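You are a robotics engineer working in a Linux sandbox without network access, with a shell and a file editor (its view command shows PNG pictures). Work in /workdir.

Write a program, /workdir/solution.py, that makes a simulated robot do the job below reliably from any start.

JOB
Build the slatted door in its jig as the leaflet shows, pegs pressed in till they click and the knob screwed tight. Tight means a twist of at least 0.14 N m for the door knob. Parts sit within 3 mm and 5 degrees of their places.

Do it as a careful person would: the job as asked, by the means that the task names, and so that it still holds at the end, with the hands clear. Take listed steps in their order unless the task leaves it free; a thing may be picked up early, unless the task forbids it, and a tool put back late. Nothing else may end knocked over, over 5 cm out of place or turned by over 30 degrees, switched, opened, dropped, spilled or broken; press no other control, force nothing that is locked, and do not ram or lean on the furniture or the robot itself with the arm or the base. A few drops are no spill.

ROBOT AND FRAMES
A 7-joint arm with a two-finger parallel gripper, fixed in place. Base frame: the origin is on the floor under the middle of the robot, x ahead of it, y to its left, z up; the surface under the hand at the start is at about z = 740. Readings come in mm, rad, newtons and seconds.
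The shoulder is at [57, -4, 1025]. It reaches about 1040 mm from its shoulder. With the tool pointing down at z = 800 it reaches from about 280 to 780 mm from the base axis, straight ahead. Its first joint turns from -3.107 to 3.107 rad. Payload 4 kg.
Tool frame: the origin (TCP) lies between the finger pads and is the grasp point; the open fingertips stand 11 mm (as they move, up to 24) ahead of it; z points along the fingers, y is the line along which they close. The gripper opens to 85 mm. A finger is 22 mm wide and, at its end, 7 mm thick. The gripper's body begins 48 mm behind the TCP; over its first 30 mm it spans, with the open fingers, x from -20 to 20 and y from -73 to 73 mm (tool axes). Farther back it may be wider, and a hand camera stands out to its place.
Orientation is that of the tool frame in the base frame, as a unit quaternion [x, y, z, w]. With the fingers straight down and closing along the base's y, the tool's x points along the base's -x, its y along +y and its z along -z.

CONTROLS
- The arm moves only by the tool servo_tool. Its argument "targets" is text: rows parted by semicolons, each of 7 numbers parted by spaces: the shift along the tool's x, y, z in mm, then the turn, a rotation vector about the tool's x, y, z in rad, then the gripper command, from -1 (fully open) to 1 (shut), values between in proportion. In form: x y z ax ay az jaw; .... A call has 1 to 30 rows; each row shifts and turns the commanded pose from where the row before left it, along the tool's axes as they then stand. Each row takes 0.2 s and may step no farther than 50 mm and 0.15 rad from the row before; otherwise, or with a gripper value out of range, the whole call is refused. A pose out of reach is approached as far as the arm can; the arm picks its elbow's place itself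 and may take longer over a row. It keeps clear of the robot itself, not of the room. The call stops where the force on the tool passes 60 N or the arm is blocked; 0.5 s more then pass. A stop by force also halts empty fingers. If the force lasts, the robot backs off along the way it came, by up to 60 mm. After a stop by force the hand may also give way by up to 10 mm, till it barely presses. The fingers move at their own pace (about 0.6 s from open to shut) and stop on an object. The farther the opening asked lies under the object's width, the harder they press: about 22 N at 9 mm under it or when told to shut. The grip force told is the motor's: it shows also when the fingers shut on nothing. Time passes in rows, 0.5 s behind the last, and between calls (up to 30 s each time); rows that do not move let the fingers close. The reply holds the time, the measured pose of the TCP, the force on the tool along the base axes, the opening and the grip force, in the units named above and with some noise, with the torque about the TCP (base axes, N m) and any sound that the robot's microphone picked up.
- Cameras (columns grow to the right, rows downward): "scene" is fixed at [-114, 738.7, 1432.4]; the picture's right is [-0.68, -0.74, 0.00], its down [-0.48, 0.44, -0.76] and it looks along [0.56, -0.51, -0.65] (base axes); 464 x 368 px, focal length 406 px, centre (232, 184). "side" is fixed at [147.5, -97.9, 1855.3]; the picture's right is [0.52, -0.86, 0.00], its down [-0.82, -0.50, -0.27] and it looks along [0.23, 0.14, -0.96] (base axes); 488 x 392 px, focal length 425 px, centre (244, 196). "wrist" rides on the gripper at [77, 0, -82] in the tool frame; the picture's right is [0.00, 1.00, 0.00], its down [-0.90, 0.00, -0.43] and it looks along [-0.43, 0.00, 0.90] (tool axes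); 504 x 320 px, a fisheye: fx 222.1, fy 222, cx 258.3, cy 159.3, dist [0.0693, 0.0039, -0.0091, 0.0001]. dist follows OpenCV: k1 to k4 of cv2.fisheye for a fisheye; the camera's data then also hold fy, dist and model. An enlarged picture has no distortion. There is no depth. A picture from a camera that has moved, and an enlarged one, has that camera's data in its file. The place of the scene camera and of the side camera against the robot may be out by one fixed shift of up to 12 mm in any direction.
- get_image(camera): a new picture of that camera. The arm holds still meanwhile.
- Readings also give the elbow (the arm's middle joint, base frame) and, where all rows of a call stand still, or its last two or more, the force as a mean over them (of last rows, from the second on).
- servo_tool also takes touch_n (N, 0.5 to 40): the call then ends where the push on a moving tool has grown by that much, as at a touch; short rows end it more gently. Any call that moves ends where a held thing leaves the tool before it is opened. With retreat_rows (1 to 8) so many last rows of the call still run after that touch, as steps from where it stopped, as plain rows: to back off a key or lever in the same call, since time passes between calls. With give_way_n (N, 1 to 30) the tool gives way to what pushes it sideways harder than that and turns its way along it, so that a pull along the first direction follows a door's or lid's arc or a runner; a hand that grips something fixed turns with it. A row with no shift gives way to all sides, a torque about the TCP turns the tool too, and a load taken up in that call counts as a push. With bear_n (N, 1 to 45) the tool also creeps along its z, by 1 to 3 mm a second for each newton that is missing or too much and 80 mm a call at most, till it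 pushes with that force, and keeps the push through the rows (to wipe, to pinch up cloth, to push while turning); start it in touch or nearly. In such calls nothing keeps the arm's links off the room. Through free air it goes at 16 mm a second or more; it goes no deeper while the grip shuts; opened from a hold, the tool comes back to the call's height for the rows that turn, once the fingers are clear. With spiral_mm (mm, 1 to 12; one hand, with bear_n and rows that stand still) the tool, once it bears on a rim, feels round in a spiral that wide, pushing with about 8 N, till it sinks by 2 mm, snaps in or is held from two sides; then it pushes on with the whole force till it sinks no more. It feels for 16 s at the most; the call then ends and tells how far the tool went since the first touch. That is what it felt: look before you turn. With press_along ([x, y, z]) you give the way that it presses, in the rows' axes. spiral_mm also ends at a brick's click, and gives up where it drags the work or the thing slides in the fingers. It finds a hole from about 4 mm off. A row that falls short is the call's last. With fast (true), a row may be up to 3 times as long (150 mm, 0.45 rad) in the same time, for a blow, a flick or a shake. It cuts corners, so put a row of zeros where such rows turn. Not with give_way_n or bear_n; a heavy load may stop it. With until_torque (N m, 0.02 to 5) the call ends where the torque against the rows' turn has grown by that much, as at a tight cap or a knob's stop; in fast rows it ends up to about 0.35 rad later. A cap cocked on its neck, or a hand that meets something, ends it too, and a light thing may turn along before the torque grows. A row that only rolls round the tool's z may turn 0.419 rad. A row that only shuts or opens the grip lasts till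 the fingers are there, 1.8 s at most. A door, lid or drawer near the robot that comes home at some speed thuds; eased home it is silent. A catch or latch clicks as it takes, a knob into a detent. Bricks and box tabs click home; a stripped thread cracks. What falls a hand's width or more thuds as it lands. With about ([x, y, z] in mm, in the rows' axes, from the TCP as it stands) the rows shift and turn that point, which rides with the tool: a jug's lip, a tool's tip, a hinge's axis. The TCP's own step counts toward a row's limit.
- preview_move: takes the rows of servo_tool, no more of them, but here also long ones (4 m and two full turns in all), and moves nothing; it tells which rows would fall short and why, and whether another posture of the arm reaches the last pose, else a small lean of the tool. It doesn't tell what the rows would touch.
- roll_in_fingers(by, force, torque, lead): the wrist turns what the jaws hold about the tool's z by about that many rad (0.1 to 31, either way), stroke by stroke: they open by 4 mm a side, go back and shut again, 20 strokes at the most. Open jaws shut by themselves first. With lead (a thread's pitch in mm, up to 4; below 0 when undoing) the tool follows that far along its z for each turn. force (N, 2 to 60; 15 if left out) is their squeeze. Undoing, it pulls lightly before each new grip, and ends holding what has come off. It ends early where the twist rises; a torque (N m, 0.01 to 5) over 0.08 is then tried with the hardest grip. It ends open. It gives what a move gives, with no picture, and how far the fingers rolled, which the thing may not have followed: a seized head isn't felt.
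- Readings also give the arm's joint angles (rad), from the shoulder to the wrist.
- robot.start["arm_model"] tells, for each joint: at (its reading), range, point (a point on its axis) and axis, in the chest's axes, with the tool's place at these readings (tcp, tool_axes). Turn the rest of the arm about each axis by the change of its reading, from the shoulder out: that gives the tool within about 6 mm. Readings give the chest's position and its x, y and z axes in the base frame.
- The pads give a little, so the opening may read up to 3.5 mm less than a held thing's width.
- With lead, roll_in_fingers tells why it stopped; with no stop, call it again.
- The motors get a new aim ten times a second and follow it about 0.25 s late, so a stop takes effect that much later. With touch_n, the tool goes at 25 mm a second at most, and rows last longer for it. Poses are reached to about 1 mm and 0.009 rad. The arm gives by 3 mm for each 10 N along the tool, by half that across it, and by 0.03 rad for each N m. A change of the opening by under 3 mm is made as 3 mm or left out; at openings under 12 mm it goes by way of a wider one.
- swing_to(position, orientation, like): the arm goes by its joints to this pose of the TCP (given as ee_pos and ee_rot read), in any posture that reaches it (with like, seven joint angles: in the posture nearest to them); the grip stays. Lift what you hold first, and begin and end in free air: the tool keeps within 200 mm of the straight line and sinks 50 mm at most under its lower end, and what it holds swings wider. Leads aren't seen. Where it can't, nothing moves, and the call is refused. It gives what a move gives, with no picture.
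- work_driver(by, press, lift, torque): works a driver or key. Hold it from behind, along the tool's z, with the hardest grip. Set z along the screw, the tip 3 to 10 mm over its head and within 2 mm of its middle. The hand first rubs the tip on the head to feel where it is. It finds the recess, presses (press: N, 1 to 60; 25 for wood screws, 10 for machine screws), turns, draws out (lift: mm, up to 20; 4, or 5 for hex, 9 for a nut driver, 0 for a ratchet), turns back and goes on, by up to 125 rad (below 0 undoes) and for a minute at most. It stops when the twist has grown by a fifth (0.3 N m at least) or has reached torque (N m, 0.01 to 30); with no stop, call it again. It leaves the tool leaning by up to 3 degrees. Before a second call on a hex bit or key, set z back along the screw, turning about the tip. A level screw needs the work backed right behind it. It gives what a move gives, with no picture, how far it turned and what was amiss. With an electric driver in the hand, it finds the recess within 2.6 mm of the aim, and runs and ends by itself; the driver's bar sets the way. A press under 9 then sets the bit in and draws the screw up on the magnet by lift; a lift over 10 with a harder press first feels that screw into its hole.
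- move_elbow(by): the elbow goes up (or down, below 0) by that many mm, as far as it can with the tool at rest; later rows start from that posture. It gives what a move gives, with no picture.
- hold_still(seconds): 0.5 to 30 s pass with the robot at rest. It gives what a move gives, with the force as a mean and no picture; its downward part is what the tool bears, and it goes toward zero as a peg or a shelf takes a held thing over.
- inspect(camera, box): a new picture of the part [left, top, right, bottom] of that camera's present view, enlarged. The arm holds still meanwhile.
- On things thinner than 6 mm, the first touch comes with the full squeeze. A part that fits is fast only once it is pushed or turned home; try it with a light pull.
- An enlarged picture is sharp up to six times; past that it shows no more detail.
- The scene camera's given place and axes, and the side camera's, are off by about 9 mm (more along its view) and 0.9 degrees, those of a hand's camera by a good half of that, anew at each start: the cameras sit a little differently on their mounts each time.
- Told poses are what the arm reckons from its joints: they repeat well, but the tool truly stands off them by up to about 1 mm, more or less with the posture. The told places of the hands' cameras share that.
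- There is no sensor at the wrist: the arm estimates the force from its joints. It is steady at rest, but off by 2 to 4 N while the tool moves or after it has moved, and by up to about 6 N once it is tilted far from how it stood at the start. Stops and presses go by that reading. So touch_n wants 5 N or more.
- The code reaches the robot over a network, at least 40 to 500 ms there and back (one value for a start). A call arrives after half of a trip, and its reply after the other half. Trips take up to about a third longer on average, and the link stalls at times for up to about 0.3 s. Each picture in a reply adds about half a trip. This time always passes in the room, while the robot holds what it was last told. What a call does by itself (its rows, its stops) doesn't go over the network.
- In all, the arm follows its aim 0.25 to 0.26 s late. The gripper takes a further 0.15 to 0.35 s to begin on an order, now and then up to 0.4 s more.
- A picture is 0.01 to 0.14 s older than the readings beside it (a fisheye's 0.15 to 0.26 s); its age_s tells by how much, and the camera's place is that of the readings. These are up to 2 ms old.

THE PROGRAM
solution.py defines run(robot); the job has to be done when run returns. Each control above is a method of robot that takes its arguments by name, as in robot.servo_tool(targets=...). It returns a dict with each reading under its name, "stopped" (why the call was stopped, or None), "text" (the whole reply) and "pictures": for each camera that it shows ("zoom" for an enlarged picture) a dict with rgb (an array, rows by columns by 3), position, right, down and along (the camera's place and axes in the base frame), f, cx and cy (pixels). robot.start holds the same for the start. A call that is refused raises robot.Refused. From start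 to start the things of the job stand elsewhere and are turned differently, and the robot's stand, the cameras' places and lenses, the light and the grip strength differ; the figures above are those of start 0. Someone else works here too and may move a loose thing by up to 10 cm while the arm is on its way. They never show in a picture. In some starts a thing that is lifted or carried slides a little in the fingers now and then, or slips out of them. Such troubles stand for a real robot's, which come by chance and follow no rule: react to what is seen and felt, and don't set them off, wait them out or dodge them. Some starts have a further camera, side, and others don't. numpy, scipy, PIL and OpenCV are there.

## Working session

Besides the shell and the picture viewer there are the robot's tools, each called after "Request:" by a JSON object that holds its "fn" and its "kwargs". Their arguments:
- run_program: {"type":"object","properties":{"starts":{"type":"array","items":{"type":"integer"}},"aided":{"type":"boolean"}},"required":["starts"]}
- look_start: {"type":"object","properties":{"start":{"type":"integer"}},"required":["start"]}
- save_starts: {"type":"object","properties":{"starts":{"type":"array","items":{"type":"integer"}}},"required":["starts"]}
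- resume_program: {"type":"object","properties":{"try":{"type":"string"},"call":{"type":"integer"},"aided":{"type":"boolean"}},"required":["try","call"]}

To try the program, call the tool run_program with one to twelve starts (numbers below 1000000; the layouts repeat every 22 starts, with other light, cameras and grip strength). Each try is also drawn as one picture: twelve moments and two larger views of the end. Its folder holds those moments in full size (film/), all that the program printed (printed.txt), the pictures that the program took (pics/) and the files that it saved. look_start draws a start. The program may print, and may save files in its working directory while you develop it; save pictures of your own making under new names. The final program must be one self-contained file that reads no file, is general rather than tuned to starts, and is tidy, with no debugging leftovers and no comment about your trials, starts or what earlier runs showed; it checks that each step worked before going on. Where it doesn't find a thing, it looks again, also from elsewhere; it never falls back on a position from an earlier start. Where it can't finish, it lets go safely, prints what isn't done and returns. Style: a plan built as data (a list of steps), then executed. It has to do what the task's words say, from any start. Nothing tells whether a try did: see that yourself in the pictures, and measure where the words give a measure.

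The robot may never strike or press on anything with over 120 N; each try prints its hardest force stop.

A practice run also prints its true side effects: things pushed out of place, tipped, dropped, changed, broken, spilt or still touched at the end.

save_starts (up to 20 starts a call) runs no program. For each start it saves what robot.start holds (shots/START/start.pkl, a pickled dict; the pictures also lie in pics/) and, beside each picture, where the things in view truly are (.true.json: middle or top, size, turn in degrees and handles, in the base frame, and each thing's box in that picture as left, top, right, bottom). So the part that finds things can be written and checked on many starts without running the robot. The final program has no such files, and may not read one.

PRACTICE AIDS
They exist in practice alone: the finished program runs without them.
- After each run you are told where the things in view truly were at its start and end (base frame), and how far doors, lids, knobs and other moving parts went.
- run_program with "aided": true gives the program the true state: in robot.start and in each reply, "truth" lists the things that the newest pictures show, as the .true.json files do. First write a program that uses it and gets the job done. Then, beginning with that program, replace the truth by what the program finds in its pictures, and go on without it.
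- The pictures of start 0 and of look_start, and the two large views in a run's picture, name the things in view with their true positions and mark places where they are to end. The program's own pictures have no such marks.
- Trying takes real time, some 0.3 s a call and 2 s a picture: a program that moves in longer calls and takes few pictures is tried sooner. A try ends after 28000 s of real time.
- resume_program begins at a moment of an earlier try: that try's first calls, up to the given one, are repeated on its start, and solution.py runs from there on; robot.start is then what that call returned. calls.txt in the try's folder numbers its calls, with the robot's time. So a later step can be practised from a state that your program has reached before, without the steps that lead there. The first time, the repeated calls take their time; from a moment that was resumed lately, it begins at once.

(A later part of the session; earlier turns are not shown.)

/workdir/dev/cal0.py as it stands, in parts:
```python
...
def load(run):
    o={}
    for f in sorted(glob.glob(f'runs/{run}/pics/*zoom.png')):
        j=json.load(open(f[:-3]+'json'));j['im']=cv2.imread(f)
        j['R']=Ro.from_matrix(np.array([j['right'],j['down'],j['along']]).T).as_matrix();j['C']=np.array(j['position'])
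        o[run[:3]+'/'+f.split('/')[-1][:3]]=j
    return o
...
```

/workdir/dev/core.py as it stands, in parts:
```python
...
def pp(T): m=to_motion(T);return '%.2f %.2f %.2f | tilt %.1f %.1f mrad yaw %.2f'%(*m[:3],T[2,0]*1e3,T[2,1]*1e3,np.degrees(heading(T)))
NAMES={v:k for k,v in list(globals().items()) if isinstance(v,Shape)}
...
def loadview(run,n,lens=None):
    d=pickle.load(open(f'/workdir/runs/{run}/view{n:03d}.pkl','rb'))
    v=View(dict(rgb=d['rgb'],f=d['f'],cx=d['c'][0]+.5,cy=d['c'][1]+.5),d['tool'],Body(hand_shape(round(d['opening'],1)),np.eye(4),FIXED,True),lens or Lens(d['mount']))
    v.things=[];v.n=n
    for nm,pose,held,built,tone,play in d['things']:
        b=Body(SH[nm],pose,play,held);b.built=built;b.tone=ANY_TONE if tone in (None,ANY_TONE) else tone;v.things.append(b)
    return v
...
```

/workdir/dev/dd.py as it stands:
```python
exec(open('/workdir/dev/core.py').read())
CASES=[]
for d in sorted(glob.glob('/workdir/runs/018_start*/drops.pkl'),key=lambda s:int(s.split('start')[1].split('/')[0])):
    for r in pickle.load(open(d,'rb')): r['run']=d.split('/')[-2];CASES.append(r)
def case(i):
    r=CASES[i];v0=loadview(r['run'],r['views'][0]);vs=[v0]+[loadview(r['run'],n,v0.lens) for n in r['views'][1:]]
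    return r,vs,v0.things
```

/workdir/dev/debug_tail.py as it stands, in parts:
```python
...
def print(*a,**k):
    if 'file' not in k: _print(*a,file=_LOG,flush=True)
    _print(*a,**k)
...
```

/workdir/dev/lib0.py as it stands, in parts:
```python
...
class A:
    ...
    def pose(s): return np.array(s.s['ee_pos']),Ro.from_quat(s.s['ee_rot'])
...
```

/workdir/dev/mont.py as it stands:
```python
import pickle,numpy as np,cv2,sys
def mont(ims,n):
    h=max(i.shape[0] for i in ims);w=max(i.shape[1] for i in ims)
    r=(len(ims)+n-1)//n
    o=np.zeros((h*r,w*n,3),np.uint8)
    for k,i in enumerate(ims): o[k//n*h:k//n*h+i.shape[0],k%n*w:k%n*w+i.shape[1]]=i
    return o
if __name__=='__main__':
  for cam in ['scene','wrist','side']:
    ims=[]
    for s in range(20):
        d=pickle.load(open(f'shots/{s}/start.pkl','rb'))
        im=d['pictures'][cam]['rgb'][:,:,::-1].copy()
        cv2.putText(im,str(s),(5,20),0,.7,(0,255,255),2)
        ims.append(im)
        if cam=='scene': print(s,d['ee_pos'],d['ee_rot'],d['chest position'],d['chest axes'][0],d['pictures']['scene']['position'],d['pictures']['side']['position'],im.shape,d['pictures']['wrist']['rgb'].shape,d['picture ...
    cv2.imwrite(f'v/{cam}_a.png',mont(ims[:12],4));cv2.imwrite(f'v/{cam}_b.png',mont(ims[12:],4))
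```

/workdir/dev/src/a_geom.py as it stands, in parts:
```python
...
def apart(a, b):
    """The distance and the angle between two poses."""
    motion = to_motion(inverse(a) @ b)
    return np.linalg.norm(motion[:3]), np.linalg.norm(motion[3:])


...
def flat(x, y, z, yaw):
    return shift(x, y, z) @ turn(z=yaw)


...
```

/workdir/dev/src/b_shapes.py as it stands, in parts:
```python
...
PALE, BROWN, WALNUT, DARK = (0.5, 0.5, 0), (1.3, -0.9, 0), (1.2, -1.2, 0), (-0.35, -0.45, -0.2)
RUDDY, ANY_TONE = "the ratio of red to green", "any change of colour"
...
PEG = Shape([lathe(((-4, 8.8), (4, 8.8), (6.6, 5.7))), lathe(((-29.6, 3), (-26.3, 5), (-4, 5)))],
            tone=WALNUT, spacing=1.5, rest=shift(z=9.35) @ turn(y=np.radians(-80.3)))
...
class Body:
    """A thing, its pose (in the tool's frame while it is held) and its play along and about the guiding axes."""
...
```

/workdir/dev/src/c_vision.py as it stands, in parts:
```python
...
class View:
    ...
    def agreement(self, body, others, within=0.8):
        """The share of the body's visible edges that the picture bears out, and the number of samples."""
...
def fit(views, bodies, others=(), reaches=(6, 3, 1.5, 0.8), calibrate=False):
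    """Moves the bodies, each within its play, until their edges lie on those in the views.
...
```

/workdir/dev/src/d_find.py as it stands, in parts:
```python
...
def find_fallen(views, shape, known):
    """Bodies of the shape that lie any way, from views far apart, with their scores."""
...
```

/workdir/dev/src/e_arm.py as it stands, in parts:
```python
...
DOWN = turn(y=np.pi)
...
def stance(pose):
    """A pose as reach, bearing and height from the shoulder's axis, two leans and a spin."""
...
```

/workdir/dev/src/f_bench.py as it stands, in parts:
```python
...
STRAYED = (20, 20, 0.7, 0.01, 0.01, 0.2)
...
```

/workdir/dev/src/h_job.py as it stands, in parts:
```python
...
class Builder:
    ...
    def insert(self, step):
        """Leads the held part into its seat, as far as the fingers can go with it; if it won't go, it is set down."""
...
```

```bash
cd /workdir; grep -n "STEP\|DROPPED\|JAM\|: the\|: no\|fallen\|search" runs/024_start36/log.txt | cut -c1-230 | head -70; cat dev/p1.py dev/p8.py dev/p9.py
```

```text
60:DROPPED NARROW_RAIL 0.80 [435. 131. 838.]
69:   fallen NARROW_RAIL [17, 18, 19] 0.97 [433.43 201.76 755.16] up [ 0.   -0.01  1.  ] 0.97 [433.43 201.76 755.16] up [-0.    0.01  1.  ]
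72:   search [17, 18, 19] missing []
128:   [342.9] [400.9, 411.5, 941.6] 0.0 stopped in row 11: the held thing left the tool; the commanded pose is now the measured one
135:press in peg 2: the part slipped out of the fingers
139:   fallen PEG [38, 39, 40] 0.92 [469.65 263.99 748.48] up [-0.97 -0.18  0.14] 0.92 [469.69 263.95 748.47] up [-0.99 -0.03  0.14]
141:   search [38, 39, 40] missing []
203:DROPPED PEG 0.55 [538. 365. 822.]
208:   fallen PEG [54, 55, 56] 0.98 [584.   309.45 748.65] up [-0.98 -0.06  0.16] 0.98 [583.99 309.46 748.69] up [-0.94  0.29  0.16]
211:   search [54, 55, 56] missing []
217:DROPPED PEG 0.84 [415. -87. 839.]
220:   fallen PEG [58, 59, 60] 0.63 [429.09 -60.48 763.77] up [-0.94  0.3   0.16] 0.63 [429.08 -60.48 763.74] up [-0.97 -0.21  0.16]
224:   search [58, 59, 60] missing ['PEG']
236:   search [61, 62, 63, 64, 65, 66] missing ['PEG']
244:   fallen PEG [67, 68, 69] 0.67 [429.15 -60.44 764.56] up [-0.94 -0.29  0.17] 0.66 [429.15 -60.43 764.54] up [-0.98 -0.05  0.17]
245:   search [67, 68, 69] missing ['PEG']
251:   fallen PEG [70, 71, 72] 0.61 [429.63 -60.19 763.64] up [-0.98 -0.06  0.17] 0.61 [429.68 -60.18 763.58] up [-0.67 -0.73  0.17]
258:   search [70, 71, 72] missing ['PEG']
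262:   fallen PEG [73, 74, 75] 0.31 [ 511.45 -121.62  780.76] up [-0.83  0.03  0.55] 0.27 [ 512.99 -114.96  780.47] up [-0.84 -0.06  0.54]
271:   search [73, 74, 75] missing ['PEG']
277:   fallen PEG [76, 77, 78] 0.62 [429.9  -61.65 763.98] up [-0.98 -0.11  0.16] 0.54 [419.41 -47.71 773.08] up [-0.79  0.04 -0.62]
278:   search [76, 77, 78] missing ['PEG']
284:   fallen PEG [79, 80, 81] -0.08 [ 339.49 -156.97  740.72] up [-0.79 -0.14  0.59] -0.18 [ 338.33 -159.96  744.98] up [-0.73  0.08  0.68]
287:   search [79, 80, 81] missing ['PEG']
289:   fallen PEG [82, 83, 84] 0.19 [ 515.93 -128.    779.39] up [-0.79 -0.06  0.61] 0.15 [ 517.68 -129.42  781.98] up [-0.88 -0.1   0.46]
293:   search [82, 83, 84] missing ['PEG']
295:   fallen PEG [85, 86, 87] 0.13 [ 636.05 -490.81  750.41] up [-0.84  0.03  0.55] 0.05 [ 636.98 -491.07  747.16] up [-0.83 -0.25  0.5 ]
306:   search [85, 86, 87] missing ['PEG']
308:   fallen PEG [88, 89, 90] 0.33 [511.18 117.69 780.39] up [-0.81 -0.06  0.58] 0.33 [516.31 108.87 779.52] up [-0.76  0.11  0.64]
310:   search [88, 89, 90] missing ['PEG']
318:   fallen PEG [91, 92, 93] 0.21 [338.06 121.33 791.97] up [-0.85 -0.14 -0.5 ] 0.19 [354.83 111.07 780.33] up [-0.85  0.08  0.51]
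319:   search [91, 92, 93] missing ['PEG']
323:   fallen PEG [94, 95, 96]
329:   search [94, 95, 96] missing ['PEG']
333:   fallen PEG [97, 98, 99] 0.15 [534.32 377.14 752.61] up [-0.83  0.11 -0.55] 0.04 [549.68 378.71 756.53] up [-0.93  0.2  -0.32]
335:   search [97, 98, 99] missing ['PEG']
337:   fallen PEG [100, 101, 102] -0.06 [527.65 440.09 746.89] up [-0.99 -0.06  0.13] -0.07 [527.44 439.39 746.09] up [-0.99  0.06  0.08]
339:   search [100, 101, 102] missing ['PEG']
341:   fallen PEG [103, 104, 105] 0.26 [589.77 439.58 761.94] up [-0.99  0.    0.1 ] 0.11 [584.85 445.33 766.18] up [-0.65  0.37 -0.66]
343:   search [103, 104, 105] missing ['PEG']
356:   search [106, 107, 108, 109, 110, 111] missing ['PEG']
360:   fallen PEG [112, 113, 114] -0.05 [528.83 438.54 745.5 ] up [-0.99  0.06  0.09] -0.08 [528.88 439.52 743.94] up [-1.    0.05 -0.04]
361:   search [112, 113, 114] missing ['PEG']
363:   fallen PEG [115, 116, 117] 0.07 [549.09 378.63 755.67] up [-0.93  0.12 -0.36] 0.07 [534.37 378.07 754.27] up [-0.82  0.09 -0.56]
365:   search [115, 116, 117] missing ['PEG']
371:   fallen PEG [118, 119, 120] 0.23 [340.88 123.46 792.65] up [-0.83 -0.02 -0.55] 0.21 [338.25 121.15 791.61] up [-0.86 -0.17 -0.49]
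372:   search [118, 119, 120] missing ['PEG']
376:   fallen PEG [121, 122, 123] 0.66 [430.32 -62.38 763.12] up [-0.98 -0.02  0.19] 0.64 [428.1  -60.62 764.47] up [-0.96 -0.1   0.27]
377:   search [121, 122, 123] missing ['PEG']
381:   fallen PEG [124, 125, 126] 0.36 [511.32 117.6  779.68] up [-0.79 -0.06  0.62] 0.33 [516.31 108.71 779.45] up [-0.76  0.13  0.63]
383:   search [124, 125, 126] missing ['PEG']
389:   fallen PEG [127, 128, 129] 0.66 [429.04 -60.35 764.64] up [-0.98 -0.11  0.18] 0.66 [429.03 -60.34 764.65] up [-0.98  0.08  0.18]
390:   search [127, 128, 129] missing ['PEG']
394:   fallen PEG [130, 131, 132] 0.16 [ 518.46 -129.23  779.79] up [-0.81 -0.11  0.58] 0.15 [ 523.21 -129.75  782.02] up [-0.91  0.    0.43]
398:   search [130, 131, 132] missing ['PEG']
404:   fallen PEG [133, 134, 135] 0.65 [429.94 -60.26 762.99] up [-0.97 -0.15  0.18] 0.65 [429.96 -60.28 763.  ] up [-0.89 -0.41  0.19]
411:   search [133, 134, 135] missing ['PEG']
415:   fallen PEG [136, 137, 138] 0.29 [ 517.   -112.71  779.25] up [-0.75  0.01  0.66] 0.28 [ 518.36 -111.69  779.8 ] up [-0.79 -0.07  0.61]
423:   search [136, 137, 138] missing ['PEG']
429:   fallen PEG [139, 140, 141] -0.13 [ 338.51 -159.94  744.24] up [-0.84 -0.14  0.53] -0.16 [ 332.64 -162.39  747.2 ] up [-0.96  0.17  0.23]
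432:   search [139, 140, 141] missing ['PEG']
434:   fallen PEG [142, 143, 144] 0.16 [ 635.95 -490.9   750.86] up [-0.86  0.06  0.51] 0.13 [ 636.9  -492.61  754.02] up [-0.73  0.07  0.68]
445:   search [142, 143, 144] missing ['PEG']
447:   fallen PEG [145, 146, 147]
453:   search [145, 146, 147] missing ['PEG']
454:press in peg 4: no such part is to be seen
458:   fallen PEG [148, 149, 150]
460:   search [148, 149, 150] missing ['PEG']
475:   search [151, 152, 153, 154, 155, 156] missing ['PEG']
477:   fallen PEG [157, 158, 159]
import sys;sys.path.insert(0,'/workdir/dev')
from core import *
ims=[]
for a in sys.argv[1:]:
    r,n=a.split(':')
    for k in n.split(','):
        v=loadview(r,int(k));im=v.rgb[:,:,::-1].astype(np.uint8).copy();im=cv2.resize(im,(480,int(480*im.shape[0]/im.shape[1])),interpolation=cv2.INTER_AREA)
        cv2.putText(im,r[:3]+' '+k,(4,16),0,.5,(0,255,255),1);ims.append(im)
show(ims,3)
import sys;sys.path.insert(0,'/workdir/dev')
from core import *
ims=[]
for a in sys.argv[2:]:
    r,n=a.split(':')
    for k in n.split(','):
        v=loadview(r,int(k));sh=SH[sys.argv[1]]
        bs=[b for b in v.things if b.shape is sh and not b.built]
        im=draw(v,bs,v.things,s=1);im=cv2.resize(im,(640,int(640*im.shape[0]/im.shape[1])),interpolation=cv2.INTER_AREA)
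        cv2.putText(im,r[:3]+' '+k,(4,16),0,.5,(0,255,255),1);ims.append(im)
show(ims,3 if len(ims)>4 else 2)
import sys;sys.path.insert(0,'/workdir/dev')
from core import *
ims=[]
for a in sys.argv[2:]:
    r,n=a.split(':')
    for k in n.split(','):
        v=loadview(r,int(k));sh=[SH[x] for x in sys.argv[1].split(',')]
        bs=[b for b in v.things if b.shape in sh]
        im=draw(v,bs,v.things,s=1);im=cv2.resize(im,(640,int(640*im.shape[0]/im.shape[1])),interpolation=cv2.INTER_AREA)
        cv2.putText(im,r[:3]+' '+k,(4,16),0,.5,(0,255,255),1);ims.append(im)
show(ims,3 if len(ims)>4 else 2)
```

```bash
cd /workdir; python3 dev/p1.py 024_start36:58,59,60,67,68,69; cat dev/q3.py; cat dev/q11.py
```

```text
exec(open('/workdir/dev/dd.py').read())
TN={'KNOB_STILE':'knob stile','HINGE_STILE':'hinge stile','NARROW_RAIL':'narrow','WIDE_RAIL':'wide','SLAT':'slat','STRIP':'strip','PEG':'peg','KNOB':'door knob'}
runs=sorted({c['run'] for c in CASES})[int(sys.argv[1])::2]
out={}
for run in runs:
    extra=[]
    for i,c in enumerate(CASES):
        if c["run"]!=run or len(sys.argv)>2 and c["shape"] not in sys.argv[2:]: continue
        r,vs,known=case(i);t=time.time();sh=SH[r['shape']]
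        rated=sorted(find_fallen(vs,sh,known+extra),key=lambda p:-p[0])
        s='%2d %-11s %4.1fs'%(i,r['shape'],time.time()-t)
        if rated:
            sc,b=rated[0];tr=[x for tt in r['truth'] for x in tt if TN[r['shape']] in x['name'] and 'centre' in x]
            d=min([np.linalg.norm(b.centre-x['centre']) for x in tr],default=-1)
            rival=next((x for x,o in rated if np.linalg.norm(o.centre-b.centre)>6 or abs(o.pose[:3,2]@b.pose[:3,2])<.9),0)
            s+=' %.2f rival %.2f truth %.1f moved %.0f z %.1f up %s'%(sc,rival,d,np.linalg.norm((b.centre-carry(r['drop'],sh.middle))[:2]),b.centre[2]-740,b.pose[2,:3])
            out[i]=(sc,b.pose,[(NAMES[e.shape],e.pose) for e in extra])
            if sc>.55: extra=extra+[b]
        print(s,flush=True)
pickle.dump(out,open('/workdir/dev/fall%s.pkl'%sys.argv[1],'wb'))
exec(open('/workdir/dev/dd.py').read())
F={**pickle.load(open('/workdir/dev/fall0.pkl','rb')),**pickle.load(open('/workdir/dev/fall1.pkl','rb'))}
part=int(sys.argv[1])
for i in (0,4,7,12,13,16,21,22,28,39,46,2,9,18,25,31,42,48)[part::2]:
    r,vs,known=case(i);sh=SH[r['shape']];k=known+[Body(SH[n],p) for n,p in F[i][2]]+[Body(sh,F[i][1])]
    out=[]
    for s in (SLAT,STRIP,PEG,KNOB):
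        for x,b in sorted(find_fallen(vs,s,k),key=lambda p:-p[0])[:1]:
            if x>0.5: out.append('%s %.2f z%.0f %s'%(NAMES[s],x,b.centre[2],[(NAMES[o.shape],round(float(o.shape.gap(carry(inverse(o.pose),b.centre))),1)) for o in k if overlap(b,o)]))
    print(i,r['shape'],out,flush=True)
```

View /workdir/v/m.png

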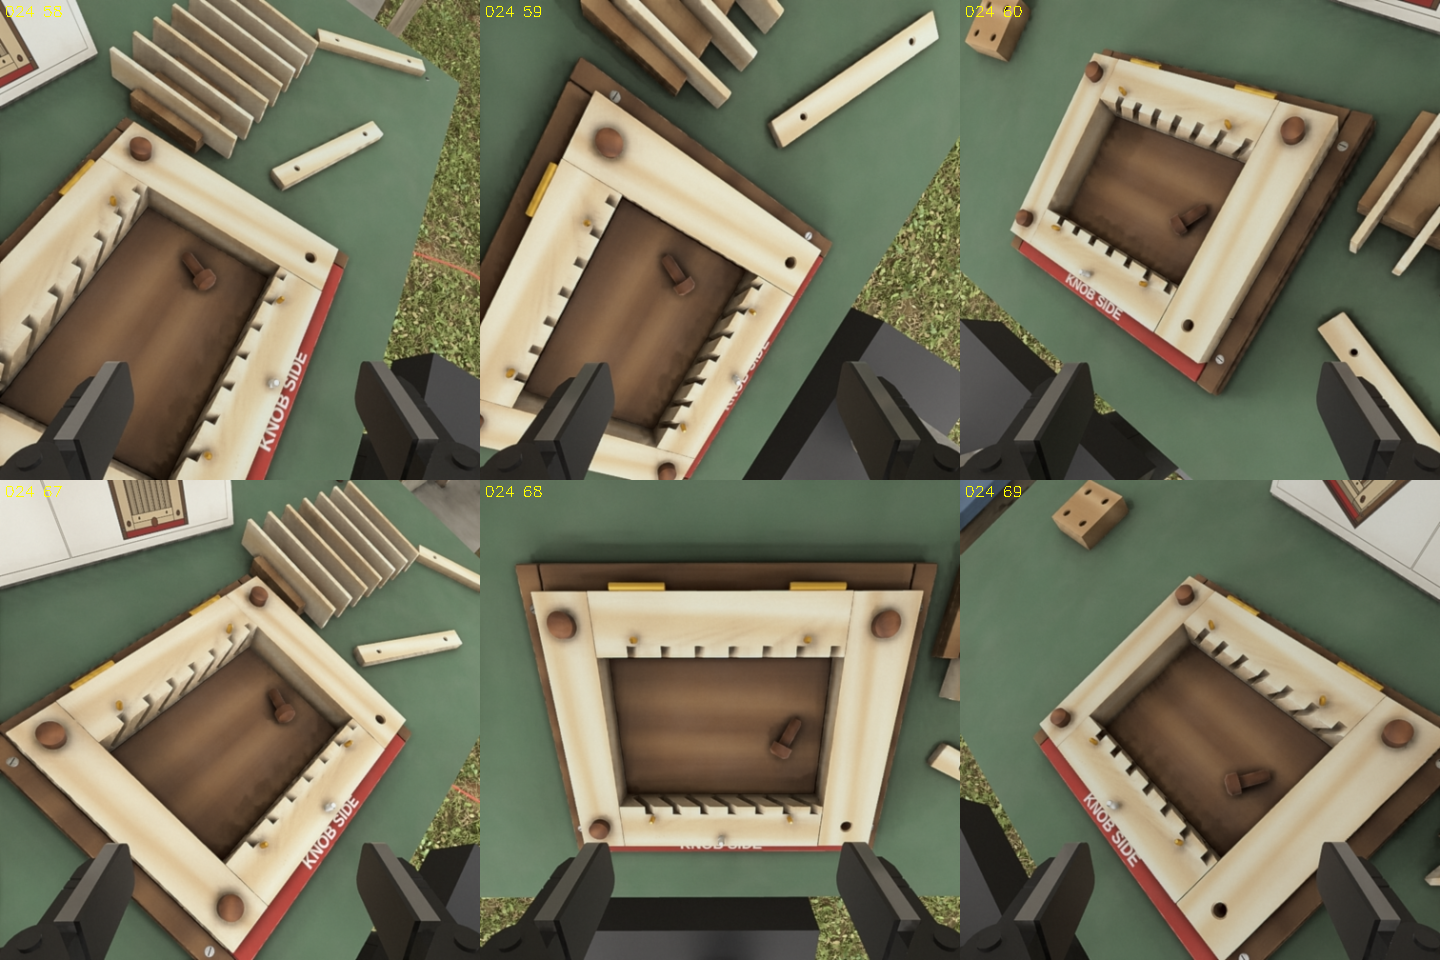

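```bash
cd /workdir; cat > dev/r1.py <<'E'
import sys;sys.path.insert(0,'/workdir/dev')
from core import *
for ns in ((58,59,60),(67,68,69),(70,71,72),(76,77,78)):
    vs=[loadview('024_start36',n) for n in ns]
    for v in vs[1:]: v.lens=vs[0].lens
    known=vs[0].things
    sc,b=max(find_fallen(vs,PEG,known),key=lambda p:p[0])
    print(ns,'%.2f'%sc,b.centre,b.pose[:3,2])
    for tone in (WALNUT,RUDDY,ANY_TONE):
        t=Body(PEG,b.pose,STRAYED);t.tone=tone
        o=[]
        for v in vs:
            t.pose=b.pose;fit([v],[t],known,(5,2.5,1.2,.7));o.append('%.2f/%d d%.1f'%(*v.agreement(t,known),apart(t.pose,b.pose)[0]))
        print('   ',tone,o)
E
python3 dev/r1.py
cat > dev/r2.py <<'E'
import sys;sys.path.insert(0,'/workdir/dev')
from core import *
import glob
f=sorted(glob.glob('/workdir/runs/024_start18/view*.pkl'))[-1];v=loadview('024_start18',int(f[-7:-4]))
for t in v.things: print(NAMES[t.shape],t.built,pp(t.pose), stance(flat(*t.centre,0)@DOWN)[:2])
E
python3 dev/r2.py
```

```text
(58, 59, 60) 0.66 [429.07 -60.48 763.73] [-0.88  0.45  0.16]
    (1.2, -1.2, 0) ['0.57/88 d0.3', '0.36/68 d0.7', '0.08/72 d1.8']
    the ratio of red to green ['0.60/88 d1.1', '0.64/69 d2.6', '0.45/72 d1.3']
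    any change of colour ['0.79/88 d0.2', '0.76/68 d0.4', '0.37/78 d1.2']
(67, 68, 69) 0.67 [429.15 -60.44 764.56] [-0.88  0.44  0.17]
    (1.2, -1.2, 0) ['0.52/83 d0.5', '0.44/79 d0.5', '0.22/83 d0.4']
    the ratio of red to green ['0.68/83 d1.7', '0.58/83 d2.9', '0.54/83 d1.7']
    any change of colour ['0.68/82 d0.3', '0.68/79 d0.2', '0.48/83 d0.0']
(70, 71, 72) 0.62 [429.7  -60.18 763.56] [-0.87  0.46  0.17]
    (1.2, -1.2, 0) ['0.54/56 d0.3', '0.19/67 d0.4', '0.02/72 d2.1']
    the ratio of red to green ['0.59/54 d1.1', '0.49/70 d0.9', '0.54/72 d2.0']
    any change of colour ['0.83/57 d0.8', '0.44/65 d1.6', '0.67/72 d1.4']
(76, 77, 78) 0.62 [429.9  -61.65 763.98] [-0.89  0.42  0.16]
    (1.2, -1.2, 0) ['0.25/68 d0.7', '0.54/36 d0.5', '0.00/0 d0.0']
    the ratio of red to green ['0.46/68 d2.6', '0.45/35 d1.1', '0.00/0 d0.0']
    any change of colour ['0.57/66 d0.4', '0.77/38 d0.6', '0.00/0 d0.0']
STRIP False 430.37 -628.79 739.47 | tilt -0.3 -0.0 mrad yaw 32.12 [729.76  -1.04]
BLOCK False 613.54 310.48 739.51 | tilt 0.2 -3.2 mrad yaw -90.00 [634.69   0.51]
SLAT True 482.88 -21.40 769.01 | tilt 3.8 -639.9 mrad yaw -179.74 [423.43  -0.05]
SLAT True 482.98 -47.23 769.00 | tilt -0.6 -637.5 mrad yaw -179.92 [425.61  -0.11]
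SLAT True 483.32 -73.24 768.91 | tilt 1.1 -637.8 mrad yaw -179.89 [429.61  -0.17]
SLAT True 483.27 -99.15 768.55 | tilt -1.6 -639.1 mrad yaw -179.96 [434.73  -0.23]
SLAT True 483.10 -151.57 768.71 | tilt 7.1 -638.5 mrad yaw -179.64 [449.44  -0.34]
SLAT True 483.24 -125.32 768.75 | tilt 2.6 -637.8 mrad yaw -179.85 [441.4   -0.29]
SLAT True 482.95 -177.83 768.84 | tilt 7.6 -639.1 mrad yaw -179.58 [458.82  -0.4 ]
JIG True 482.68 -104.91 752.00 | tilt 0.0 0.0 mrad yaw -89.92 [435.51  -0.24]
LEAFLET False 719.78 -218.01 742.34 | tilt 1.3 2.4 mrad yaw -96.31 [790.16  -0.29]
KNOB False 642.90 -507.96 739.99 | tilt -0.1 0.1 mrad yaw -5.27 [773.18  -0.72]
PEG True 396.64 16.12 787.31 | tilt -8.0 10.2 mrad yaw 0.05 [336.94   0.05]
PEG True 570.08 17.42 785.93 | tilt -7.2 10.2 mrad yaw 0.58 [510.3    0.03]
RACK False 502.30 -419.13 739.77 | tilt 0.5 -0.1 mrad yaw -94.98 [609.34  -0.76]
PEG True 570.33 -221.66 785.73 | tilt 8.6 -0.9 mrad yaw 179.88 [556.3   -0.41]
PEG True 396.48 -220.68 787.11 | tilt 8.2 -0.9 mrad yaw 179.83 [402.31  -0.58]
FRAME True 483.45 -104.91 752.24 | tilt -1.0 0.6 mrad yaw -89.91 [439.15  -0.24]
STRIP False 560.72 -99.50 781.68 | tilt -3.8 10.5 mrad yaw -89.98 [510.46  -0.2 ]
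```

View /workdir/runs/024_start18/film.png

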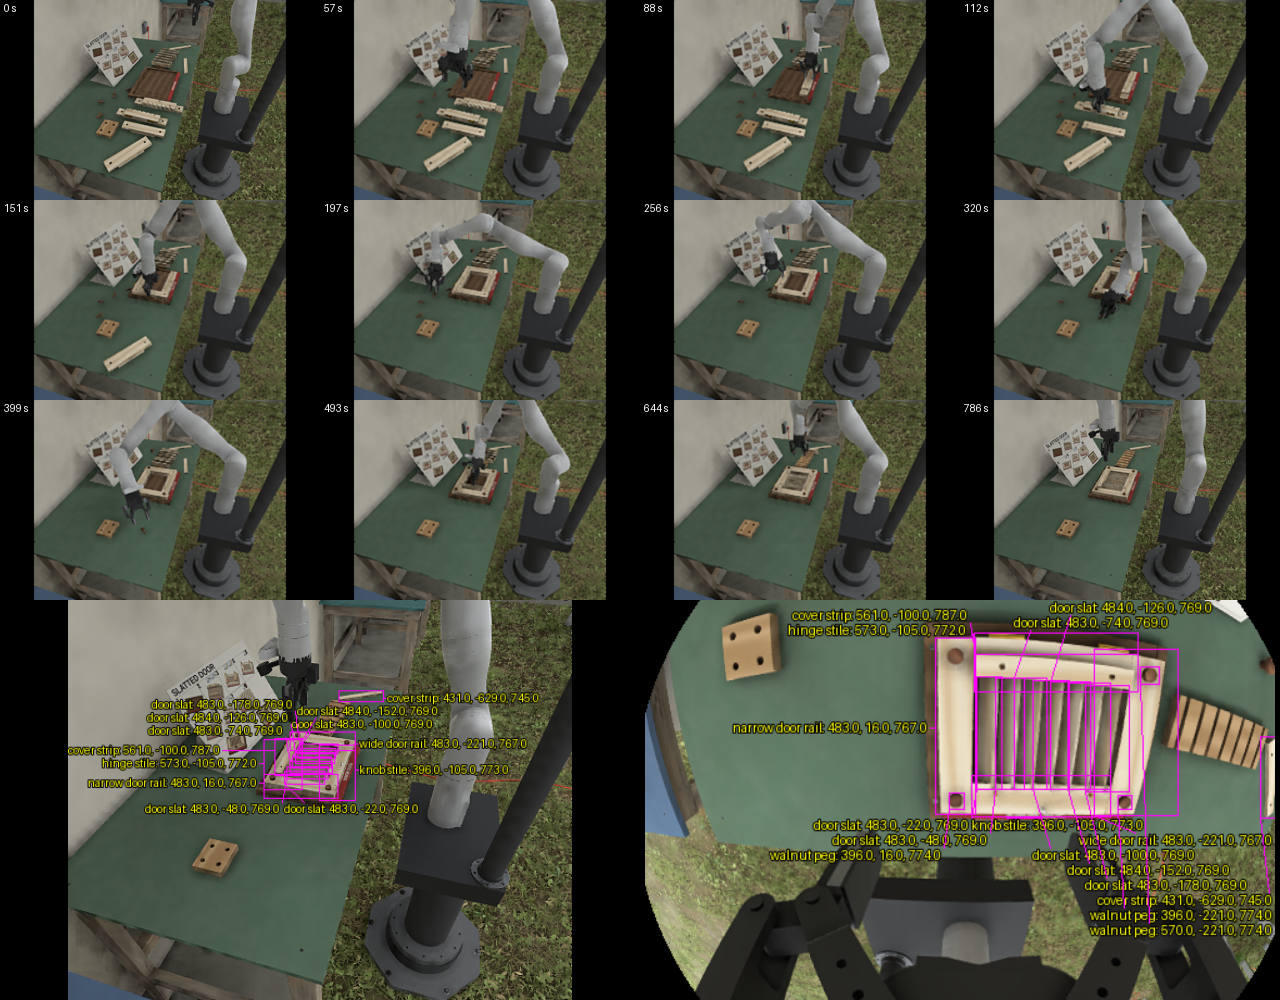

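```bash
cd /workdir; ls shots | tr '\n' ' '; echo; grep -h "not where\|shifted out" runs/02[0-4]*/log.txt runs/01[5-9]*/log.txt 2>/dev/null | sort | uniq -c; grep -h "spot " runs/02[0-4]*/log.txt | awk '{gsub(/\[/,"",$5); if ($5*$5+$6*$6>25) print}' | head -20; cat dev/k8.py; cat dev/k5.py | head -40
```

```text
0 1 10 11 12 13 14 15 16 17 18 19 2 3 4 5 6 7 8 9 
      4 lay the knob stile: the part was not where it had been
      2 put in slat 1: the part was not where it had been
      2 put in slat 2: the part was not where it had been
      2 put in slat 5: the part was not where it had been
spot PEG 66 0.72/44 4.7 5.3 -0.3 | -2 1 35]
spot PEG 84 1.00/44 -1.2 5.3 -0.6 | -0 -0 84]
spot SLAT 189 0.05/186 -8.9 -1.8 -2.2 | 0 11 -11]
spot SLAT 202 0.37/158 -4.5 -4.0 -6.9 | -3 -78 47]
spot KNOB_STILE 59 0.11/163 -1.0 12.3 -0.1 | -0 1 82]
spot KNOB_STILE 132 0.19/175 -17.1 0.9 -3.2 | 1 26 -4]
spot KNOB_STILE 193 0.11/120 -1.7 -13.4 0.1 | 0 0 -122]
spot KNOB_STILE 215 0.19/165 -0.2 8.4 -0.2 | 0 1 54]
spot WIDE_RAIL 26 0.02/215 5.1 2.9 -0.0 | -0 -0 16]
spot SLAT 81 1.00/150 5.6 -0.2 0.2 | 0 0 -5]
import sys;sys.path.insert(0,'/workdir/dev')
from core import *
r=sys.argv[1]
v0=loadview(r,0);vs=[v0]+[loadview(r,n,v0.lens) for n in range(1,6)]
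b=Bench.__new__(Bench);b.lens=v0.lens;b.told_mount=v0.lens.mount.copy();b.things=[]
t=time.time();b.find_fingers(vs);b.things=find(vs,STOCK,[],2.5);b.calibrate(vs,(6,3,1.5,1));b.complete(vs);print([NAMES[s] for s in b.missing()],time.time()-t)
import re,glob,sys,numpy as np,collections
D=collections.defaultdict(list)
for run in sorted(glob.glob('/workdir/runs/%s_start*'%sys.argv[1])):
    step=None;ch=[]
    for l in open(run+'/log.txt'):
        m=re.match(r'\s+STEP (\d+)',l)
        if m: step=int(m[1])
        if step is None: continue
        k='stile' if step<3 else 'rail' if step<5 else 'peg' if step<9 else 'slat' if step<17 else 'strip' if step<19 else 'knob'
        m=re.match(r'\s+check \d+ ([\d.]+)',l)
        if m:
            ch.append(float(m[1]))
            if len(ch)==2: D[k,'share'].append(max(ch));ch=[]
        for key,pat in (('misfit',r'\s+misfit ([\d.inf]+)'),('spot',r'\s+spot \w+ \d+ ([\d.]+)'),('held',r'\s+held \d+ \[([\d.]+)'),('merit',r'\s+choice ([-\d.]+)'),('press',r'\s+press \[.*?\] \[\s*\S+\s+\S+\s+([-\d.]+)')):
            m=re.match(pat,l)
            if m: D[k,key].append(float(m[1]))
        m=re.match(r'\s+proud ([-\d.]+) short ([\d.]+)',l)
        if m: D[k,'proud-short'].append(float(m[1])-float(m[2]))
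for k in sorted(D): v=np.sort(D[k]);print(k,len(v),v[:4].round(2),np.median(v).round(2),v[-4:].round(2))
```

```bash
cd /workdir; for f in runs/02[034]*/log.txt; do awk -v f=$f '/spot /{split($4,a,"/"); if (a[1]<0.6) {print f, $0; getline; print "      ", substr($0,1,150)}}' $f; done | head -40; cat > dev/r3.py <<'E'
import json,glob,numpy as np
for s in range(20):
    T={}
    for f in glob.glob(f'/workdir/shots/{s}/pics/*.true.json'):
        d=json.load(open(f));d=d if isinstance(d,list) else d.get('things',d)
        for t in d:
            c=t.get('centre') or t.get('top') or t.get('middle')
            if c: T[(t['name'],tuple(np.round(np.array(c)/3)))]=(c,t.get('yaw'))
    o=[]
    for (n,_),(c,y) in T.items():
        r=np.hypot(c[0]-60,c[1])
        if r>690 or r<280: o.append('%s r%.0f a%.0f'%(n,r,((y or 0)-np.degrees(np.arctan2(c[1],c[0]-60))+90)%180-90))
    print(s,len(T),o)
E
python3 dev/r3.py
```

```text
runs/023_start1/log.txt    spot SLAT 59 0.29/150 [-0.0 -1.3 -0.3 | -0 2 -9]
       put in slat 1: the part was not where it had been
runs/023_start1/log.txt    spot SLAT 79 0.34/150 [0.0 -1.3 0.3 | 0 2 10]
       put in slat 1: the part was not where it had been
runs/023_start1/log.txt    spot SLAT 112 0.24/150 [0.0 -1.2 -0.3 | 0 -2 7]
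       put in slat 2: the part was not where it had been
runs/023_start1/log.txt    spot SLAT 189 0.05/186 [-8.9 -1.8 -2.2 | 0 11 -11]
       put in slat 5: the part was not where it had been
runs/023_start1/log.txt    spot SLAT 202 0.37/158 [-4.5 -4.0 -6.9 | -3 -78 47]
       put in slat 5: the part was not where it had been
runs/023_start11/log.txt    spot SLAT 71 0.25/144 [0.6 1.0 -0.2 | -1 1 -2]
       put in slat 2: the part was not where it had been
runs/023_start13/log.txt    spot KNOB_STILE 8 0.04/247 [-0.5 2.4 -0.0 | 0 0 62]
          found KNOB_STILE 0.90 437.63 163.67 740.33 t 0.1 0.7 y -0.24
runs/023_start14/log.txt    spot KNOB_STILE 59 0.11/163 [-1.0 12.3 -0.1 | -0 1 82]
       lay the knob stile: the part was not where it had been
runs/023_start14/log.txt    spot KNOB_STILE 132 0.19/175 [-17.1 0.9 -3.2 | 1 26 -4]
       lay the knob stile: the part was not where it had been
runs/023_start14/log.txt    spot KNOB_STILE 193 0.11/120 [-1.7 -13.4 0.1 | 0 0 -122]
       lay the knob stile: the part was not where it had been
runs/023_start14/log.txt    spot KNOB_STILE 215 0.19/165 [-0.2 8.4 -0.2 | 0 1 54]
       lay the knob stile: the part was not where it had been
runs/023_start15/log.txt    spot STRIP 109 0.00/182 [0.2 -1.0 0.0 | -0 0 3]
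          found STRIP 1.00 344.11 -334.21 739.47 t 1.3 -0.5 y 72.12
runs/023_start9/log.txt    spot WIDE_RAIL 26 0.02/215 [5.1 2.9 -0.0 | -0 -0 16]
          found WIDE_RAIL 0.92 394.86 486.18 739.78 t 0.1 -0.1 y -131.95
runs/024_start38/log.txt    spot NARROW_RAIL 16 0.15/209 [-0.4 4.3 -0.0 | -0 0 -25]
          found NARROW_RAIL 0.99 81.59 510.74 740.24 t -1.8 0.2 y 52.42
0 16 ['walnut peg r819 a22', 'walnut peg r831 a-49', 'walnut peg r696 a13']
1 16 ['door slat r699 a89', 'door slat r729 a89', 'walnut peg r708 a-56']
2 16 ['door slat r707 a79', 'door slat r736 a81', 'door slat r766 a82', 'door slat r796 a83', 'walnut peg r766 a10']
3 16 ['door slat r703 a61', 'door slat r726 a63', 'door slat r750 a65', 'walnut peg r781 a-30', 'walnut peg r745 a-7']
4 16 ['door slat r704 a67', 'door slat r731 a69', 'cover strip r806 a55', 'walnut peg r693 a-90', 'walnut peg r703 a-70', 'walnut peg r778 a65']
5 16 ['cover strip r260 a-89', 'walnut peg r784 a1', 'walnut peg r843 a-71']
6 16 ['walnut peg r717 a51']
7 16 ['door slat r696 a-47', 'door slat r704 a-41', 'cover strip r753 a45', 'walnut peg r834 a29', 'walnut peg r710 a-13', 'walnut peg r861 a6']
8 16 ['walnut peg r706 a-63', 'walnut peg r796 a68']
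9 16 ['cover strip r237 a-84', 'walnut peg r819 a-53']
10 16 ['walnut peg r719 a42', 'walnut peg r699 a-16']
11 16 ['door slat r694 a24', 'door slat r702 a27', 'door slat r711 a29', 'door slat r721 a32', 'door slat r733 a35', 'door slat r747 a37', 'walnut peg r789 a79', 'walnut peg r805 a16']
12 16 ['walnut peg r775 a-5', 'walnut peg r788 a39']
13 16 ['door slat r716 a66', 'walnut peg r760 a36', 'walnut peg r747 a-45', 'walnut peg r699 a61']
14 16 ['walnut peg r701 a21', 'walnut peg r742 a-48']
15 16 ['door slat r704 a67', 'door slat r730 a69', 'walnut peg r830 a-46', 'walnut peg r735 a30']
16 16 ['walnut peg r843 a-9', 'walnut peg r873 a50']
17 16 ['door slat r697 a48']
18 16 ['cover strip r730 a-89', 'walnut peg r700 a-50']
19 16 ['cover strip r227 a75']
```

```bash
cd /workdir; grep -h "choice\|found SLAT" runs/024_start24/log.txt | cut -c1-170 | head -40; python3 - <<'E'
import json,glob
for f in glob.glob('/workdir/shots/2/pics/*scene.true.json'):
    d=json.load(open(f)); 
    for t in (d if isinstance(d,list) else d['things']): print({k:v for k,v in t.items() if k!='box'})
E
```

```text
   found SLAT 0.98 618.67 -478.66 761.87 t 0.7 0.1 y -162.58
   found SLAT 0.98 629.12 -512.18 761.82 t 0.7 0.2 y -162.63
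   found SLAT 0.98 639.21 -545.62 761.90 t 0.5 0.1 y -162.71
   found SLAT 0.96 576.94 -345.10 761.95 t -0.6 -0.0 y 17.43
   found SLAT 0.96 587.48 -378.58 761.90 t 0.5 0.1 y -162.57
   found SLAT 0.96 608.57 -445.52 761.92 t -0.5 -0.0 y 17.45
   found SLAT 0.94 597.94 -412.14 761.90 t -0.5 -0.1 y 17.45
   choice 10.3 [44.  7.  0.] stance [418.8    0.28 779.43   0.1    0.3    2.81] q [ 0.22  0.82  0.    1.62 -0.1   1.02 -0.2 ]
   choice 10.3 [44.  7.  0.] stance [425.01   0.26 779.48   0.13   0.29   2.73] q [ 0.18  0.83  0.    1.6  -0.12  1.02 -0.26]
   choice 11.6 [44.  7.  0.] stance [449.97   0.48 777.2   -0.    -0.     2.68] q [ 0.48  0.7   0.    1.84  0.    0.6  -0.46]
   choice 11.2 [40.  7.  0.] stance [457.19   0.66 777.95  -0.    -0.     2.46] q [ 0.66  0.71  0.    1.81  0.    0.62 -0.68]
   choice 11.7 [50.  7.  0.] stance [528.43   0.79 776.32  -0.     0.     2.08] q [ 0.79  0.82  0.    1.54  0.    0.78 -1.06]
   choice 11.3 [17.6  7.  12. ] stance [611.77   0.04 767.43  -0.72  -0.35   2.03] q [ 0.41  1.05  0.    1.46  1.1   0.93 -2.31]
   choice 10.5 [17.6  7.  12. ] stance [678.99   0.35 767.58  -0.26  -0.76   5.95] q [0.5  0.95 0.   1.76 2.27 0.46 0.46]
   choice 11.3 [17.6  7.  12. ] stance [750.42   0.3  767.4   -0.52  -0.61   2.43] q [ 0.54  1.12  0.    1.24  1.25  0.66 -1.95]
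   choice 10.5 [17.6  7.  12. ] stance [601.94  -0.19 769.2    0.41   0.25   5.27] q [-0.37  1.24  0.    0.72 -0.35  1.52  2.38]
   choice 7.2 [37.15  7.    0.  ] stance [669.97   0.13 765.31   0.    -0.     1.36] q [ 0.13  1.14  0.    0.85 -0.    1.16 -1.78]
   choice 10.7 [17.6  7.  12. ] stance [454.64   0.7  768.68  -0.64  -0.05   1.66] q [ 1.1   0.88  0.    1.76  0.81  0.91 -2.52]
   choice 11.7 [6. 7. 3.] stance [622.1   -0.59 789.19  -0.     0.     0.89] q [-0.59  0.99  0.    1.11  0.    1.04 -2.26]
   choice 11.7 [6. 7. 3.] stance [649.76  -0.62 789.15  -0.     0.     4.07] q [-0.62  1.05  0.    0.96  0.    1.13  0.92]
   choice 11.7 [6. 7. 3.] stance [677.93  -0.65 789.34  -0.     0.     0.95] q [-0.65  1.13  0.    0.77  0.    1.23 -2.19]
   choice 11.1 [6. 7. 3.] stance [705.44  -0.69 790.78   0.13  -0.09   0.99] q [-0.75  1.14  0.    0.76 -0.15  1.16 -2.04]
   choice 10.1 [6. 7. 7.] stance [733.11  -0.71 791.4    0.27  -0.17   4.15] q [-0.84  1.18  0.    0.72 -0.32  1.13  1.25]
   choice 8.4 [ 6.  7. 11.] stance [762.76  -0.74 791.52   0.41  -0.24   1.04] q [-0.92  1.25  0.    0.61 -0.49  1.15 -1.75]
   choice 5.7 [ 6.   7.  23.5] stance [791.12  -0.77 789.84   0.7   -0.39   1.07] q [-1.04  1.38  0.    0.52 -0.85  1.19 -1.48]
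   choice 11.4 [24.  7.  0.] stance [544.57  -0.94 765.99   0.     0.     2.63] q [-0.94  0.87  0.    1.48 -0.    0.79 -0.51]
   choice 10.1 [24.  7.  0.] stance [557.25  -0.82 767.21  -0.09  -0.13   5.65] q [-0.77  0.83  0.    1.59  0.18  0.61  2.32]
   choice 10.7 [30.  7.  3.] stance [695.39  -1.13 777.77  -0.     0.     3.22] q [-1.13  1.21  0.    0.64  0.    1.29  0.08]
   choice 10.8 [30.  7.  3.] stance [588.37  -0.87 777.62   0.    -0.     1.39] q [-0.87  0.93  0.    1.29 -0.    0.92 -1.75]
{'name': 'knob stile', 'centre': [461.0, 115.0, 761.0], 'size': [282.0, 44.0, 41.0], 'yaw': -3.0, 'tilt': 0, 'foot_top_z': [740.0, 781.0]}
{'name': 'hinge stile', 'centre': [457.0, 206.0, 759.0], 'size': [282.0, 50.0, 39.0], 'yaw': -179.0, 'tilt': 0, 'foot_top_z': [740.0, 779.0]}
{'name': 'narrow door rail', 'centre': [423.0, 279.0, 755.0], 'size': [40.0, 218.0, 30.0], 'yaw': -91.0, 'tilt': 0, 'foot_top_z': [740.0, 770.0]}
{'name': 'wide door rail', 'centre': [432.0, 376.0, 755.0], 'size': [50.0, 218.0, 30.0], 'yaw': 74.0, 'tilt': 0, 'foot_top_z': [740.0, 770.0]}
{'name': 'door slat', 'centre': [577.0, -346.0, 762.0], 'size': [28.0, 145.0, 6.0], 'yaw': -140.0, 'tilt': 90, 'foot_top_z': [748.0, 776.0]}
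{'name': 'door slat', 'centre': [588.0, -379.0, 762.0], 'size': [28.0, 145.0, 6.0], 'yaw': -140.0, 'tilt': 90, 'foot_top_z': [748.0, 776.0]}
{'name': 'door slat', 'centre': [598.0, -413.0, 762.0], 'size': [28.0, 145.0, 6.0], 'yaw': -140.0, 'tilt': 90, 'foot_top_z': [748.0, 776.0]}
{'name': 'door slat', 'centre': [608.0, -446.0, 762.0], 'size': [28.0, 145.0, 6.0], 'yaw': -140.0, 'tilt': 90, 'foot_top_z': [748.0, 776.0]}
{'name': 'door slat', 'centre': [619.0, -479.0, 762.0], 'size': [28.0, 145.0, 6.0], 'yaw': -140.0, 'tilt': 90, 'foot_top_z': [748.0, 776.0]}
{'name': 'door slat', 'centre': [629.0, -513.0, 762.0], 'size': [28.0, 145.0, 6.0], 'yaw': -140.0, 'tilt': 90, 'foot_top_z': [748.0, 776.0]}
{'name': 'door slat', 'centre': [639.0, -546.0, 762.0], 'size': [28.0, 145.0, 6.0], 'yaw': -140.0, 'tilt': 90, 'foot_top_z': [748.0, 776.0]}
{'name': 'cover strip', 'centre': [381.0, -440.0, 745.0], 'size': [190.0, 24.0, 10.0], 'yaw': -83.0, 'tilt': 0, 'foot_top_z': [740.0, 750.0]}
{'name': 'cover strip', 'centre': [443.0, -430.0, 745.0], 'size': [190.0, 24.0, 10.0], 'yaw': -83.0, 'tilt': 0, 'foot_top_z': [740.0, 750.0]}
{'name': 'walnut peg', 'centre': [796.0, 214.0, 747.0], 'size': [18.0, 18.0, 36.0], 'yaw': 26.0, 'tilt': 80, 'foot_top_z': [734.0, 761.0]}
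{'name': 'walnut peg', 'centre': [681.0, 3.0, 747.0], 'size': [18.0, 18.0, 36.0], 'yaw': -112.0, 'tilt': 80, 'foot_top_z': [734.0, 761.0]}
{'name': 'walnut peg', 'centre': [724.0, 84.0, 747.0], 'size': [18.0, 18.0, 36.0], 'yaw': 125.0, 'tilt': 80, 'foot_top_z': [734.0, 761.0]}
```

```bash
cd /workdir; grep -l shove runs/*/log.txt; for s in PEG KNOB; do echo $s; grep -h "fallen $s" runs/02[0-4]*/log.txt | sed 's/.*fallen [A-Z]* \[[^]]*\]//' | awk '{print $1}' | sort -n | tr '\n' ' '; echo; done; (timeout 550 python3 dev/q11.py 0 > /tmp/a.txt &  timeout 550 python3 dev/q11.py 1 > /tmp/b.txt; wait; cat /tmp/a.txt /tmp/b.txt)
```

```text
runs/023_start9/log.txt
PEG
-0.18 -0.17 -0.13 -0.12 -0.10 -0.09 -0.08 -0.06 -0.06 -0.06 -0.06 -0.05 -0.05 -0.04 -0.02                                         0.01 0.04 0.04 0.05 0.07 0.07 0.07 0.10 0.11 0.11 0.12 0.12 0.13 0.13 0.14 0.14 0.14 0.15 0.15 0.15 0.16 0.16 0.16 0.16 0.16 0.17 0.18 0.18 0.19 0.19 0.21 0.21 0.22 0.23 0.23 0.24 0.25 0.25 0.25 0.25 0.25 0.25 0.25 0.26 0.28 0.28 0.28 0.29 0.29 0.30 0.31 0.32 0.32 0.33 0.33 0.34 0.34 0.34 0.35 0.35 0.35 0.36 0.37 0.39 0.40 0.40 0.40 0.42 0.42 0.44 0.44 0.52 0.53 0.55 0.58 0.59 0.60 0.60 0.60 0.61 0.61 0.61 0.61 0.61 0.61 0.62 0.62 0.62 0.62 0.62 0.63 0.63 0.63 0.63 0.63 0.63 0.63 0.63 0.63 0.64 0.64 0.64 0.64 0.64 0.64 0.64 0.64 0.64 0.65 0.65 0.65 0.65 0.65 0.65 0.66 0.66 0.66 0.66 0.66 0.66 0.66 0.67 0.68 0.69 0.72 0.74 0.74 0.74 0.77 0.78 0.79 0.79 0.79 0.80 0.80 0.81 0.81 0.82 0.83 0.84 0.85 0.86 0.86 0.86 0.86 0.86 0.87 0.89 0.89 0.90 0.92 0.93 0.94 0.94 0.95 0.95 0.95 0.95 0.95 0.95 0.95 0.96 0.96 0.96 0.96 0.96 0.96 0.96 0.96 0.96 0.96 0.96 0.96 0.96 0.96 0.96 0.97 0.97 0.97 0.97 0.97 0.97 0.97 0.97 0.97 0.97 0.97 0.97 0.97 0.97 0.97 0.97 0.97 0.97 0.97 0.98 0.98 0.98 0.98 0.98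 0.98 0.98 0.98 0.98 0.98 0.98 0.98 0.98 0.98 0.98 0.98 0.98 0.99 0.99 0.99 0.99 0.99 
KNOB
-0.18 -0.17 -0.17 -0.16 -0.16 -0.16 -0.15 -0.13 -0.12 -0.12 -0.12 -0.11 -0.11 -0.09 -0.08 -0.06          fallen fallen fallen fallen fallen fallen fallen fallen fallen fallen fallen fallen fallen fallen fallen fallen fallen fallen fallen fallen fallen fallen fallen fallen fallen fallen fallen fallen fallen fallen fallen fallen fallen fallen fallen fallen fallen fallen fallen fallen fallen fallen fallen fallen fallen fallen fallen fallen fallen fallen fallen fallen fallen fallen fallen fallen fallen fallen fallen fallen fallen fallen fallen fallen fallen fallen fallen fallen fallen fallen fallen fallen fallen fallen fallen fallen fallen fallen fallen fallen fallen fallen fallen fallen fallen fallen fallen fallen 0.13 0.29 0.33 0.33 0.38 0.39 0.39 0.40 0.41 0.60 0.62 0.62 0.62 0.72 0.79 1.00 1.00 1.00 
0 PEG ["STRIP 0.62 z799 [('KNOB_STILE', 16.4)]"]
7 HINGE_STILE []
13 SLAT []
21 PEG ['SLAT 0.70 z761 []', "STRIP 0.55 z780 [('STRIP', 30.2)]"]
28 SLAT ['SLAT 0.50 z788 []']
46 PEG ["SLAT 0.65 z760 [('STRIP', 9.9)]"]
9 PEG ['SLAT 0.66 z778 []']
25 PEG ['SLAT 0.54 z771 []', 'PEG 0.59 z760 []']
42 PEG ['STRIP 0.51 z793 []']
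4 SLAT ['SLAT 0.61 z756 []', "STRIP 0.63 z759 [('STRIP', 9.0)]"]
12 KNOB ['SLAT 0.61 z774 []']
16 STRIP ['SLAT 0.53 z755 []']
22 SLAT ['STRIP 0.60 z761 []']
39 NARROW_RAIL ["PEG 0.63 z767 [('PEG', 14.7)]"]
2 PEG ["SLAT 0.55 z760 [('STRIP', 10.4)]"]
18 KNOB ['SLAT 0.57 z755 []']
31 STRIP ['STRIP 0.60 z754 []']
48 SLAT ["PEG 0.65 z764 [('PEG', 7.0)]"]
```

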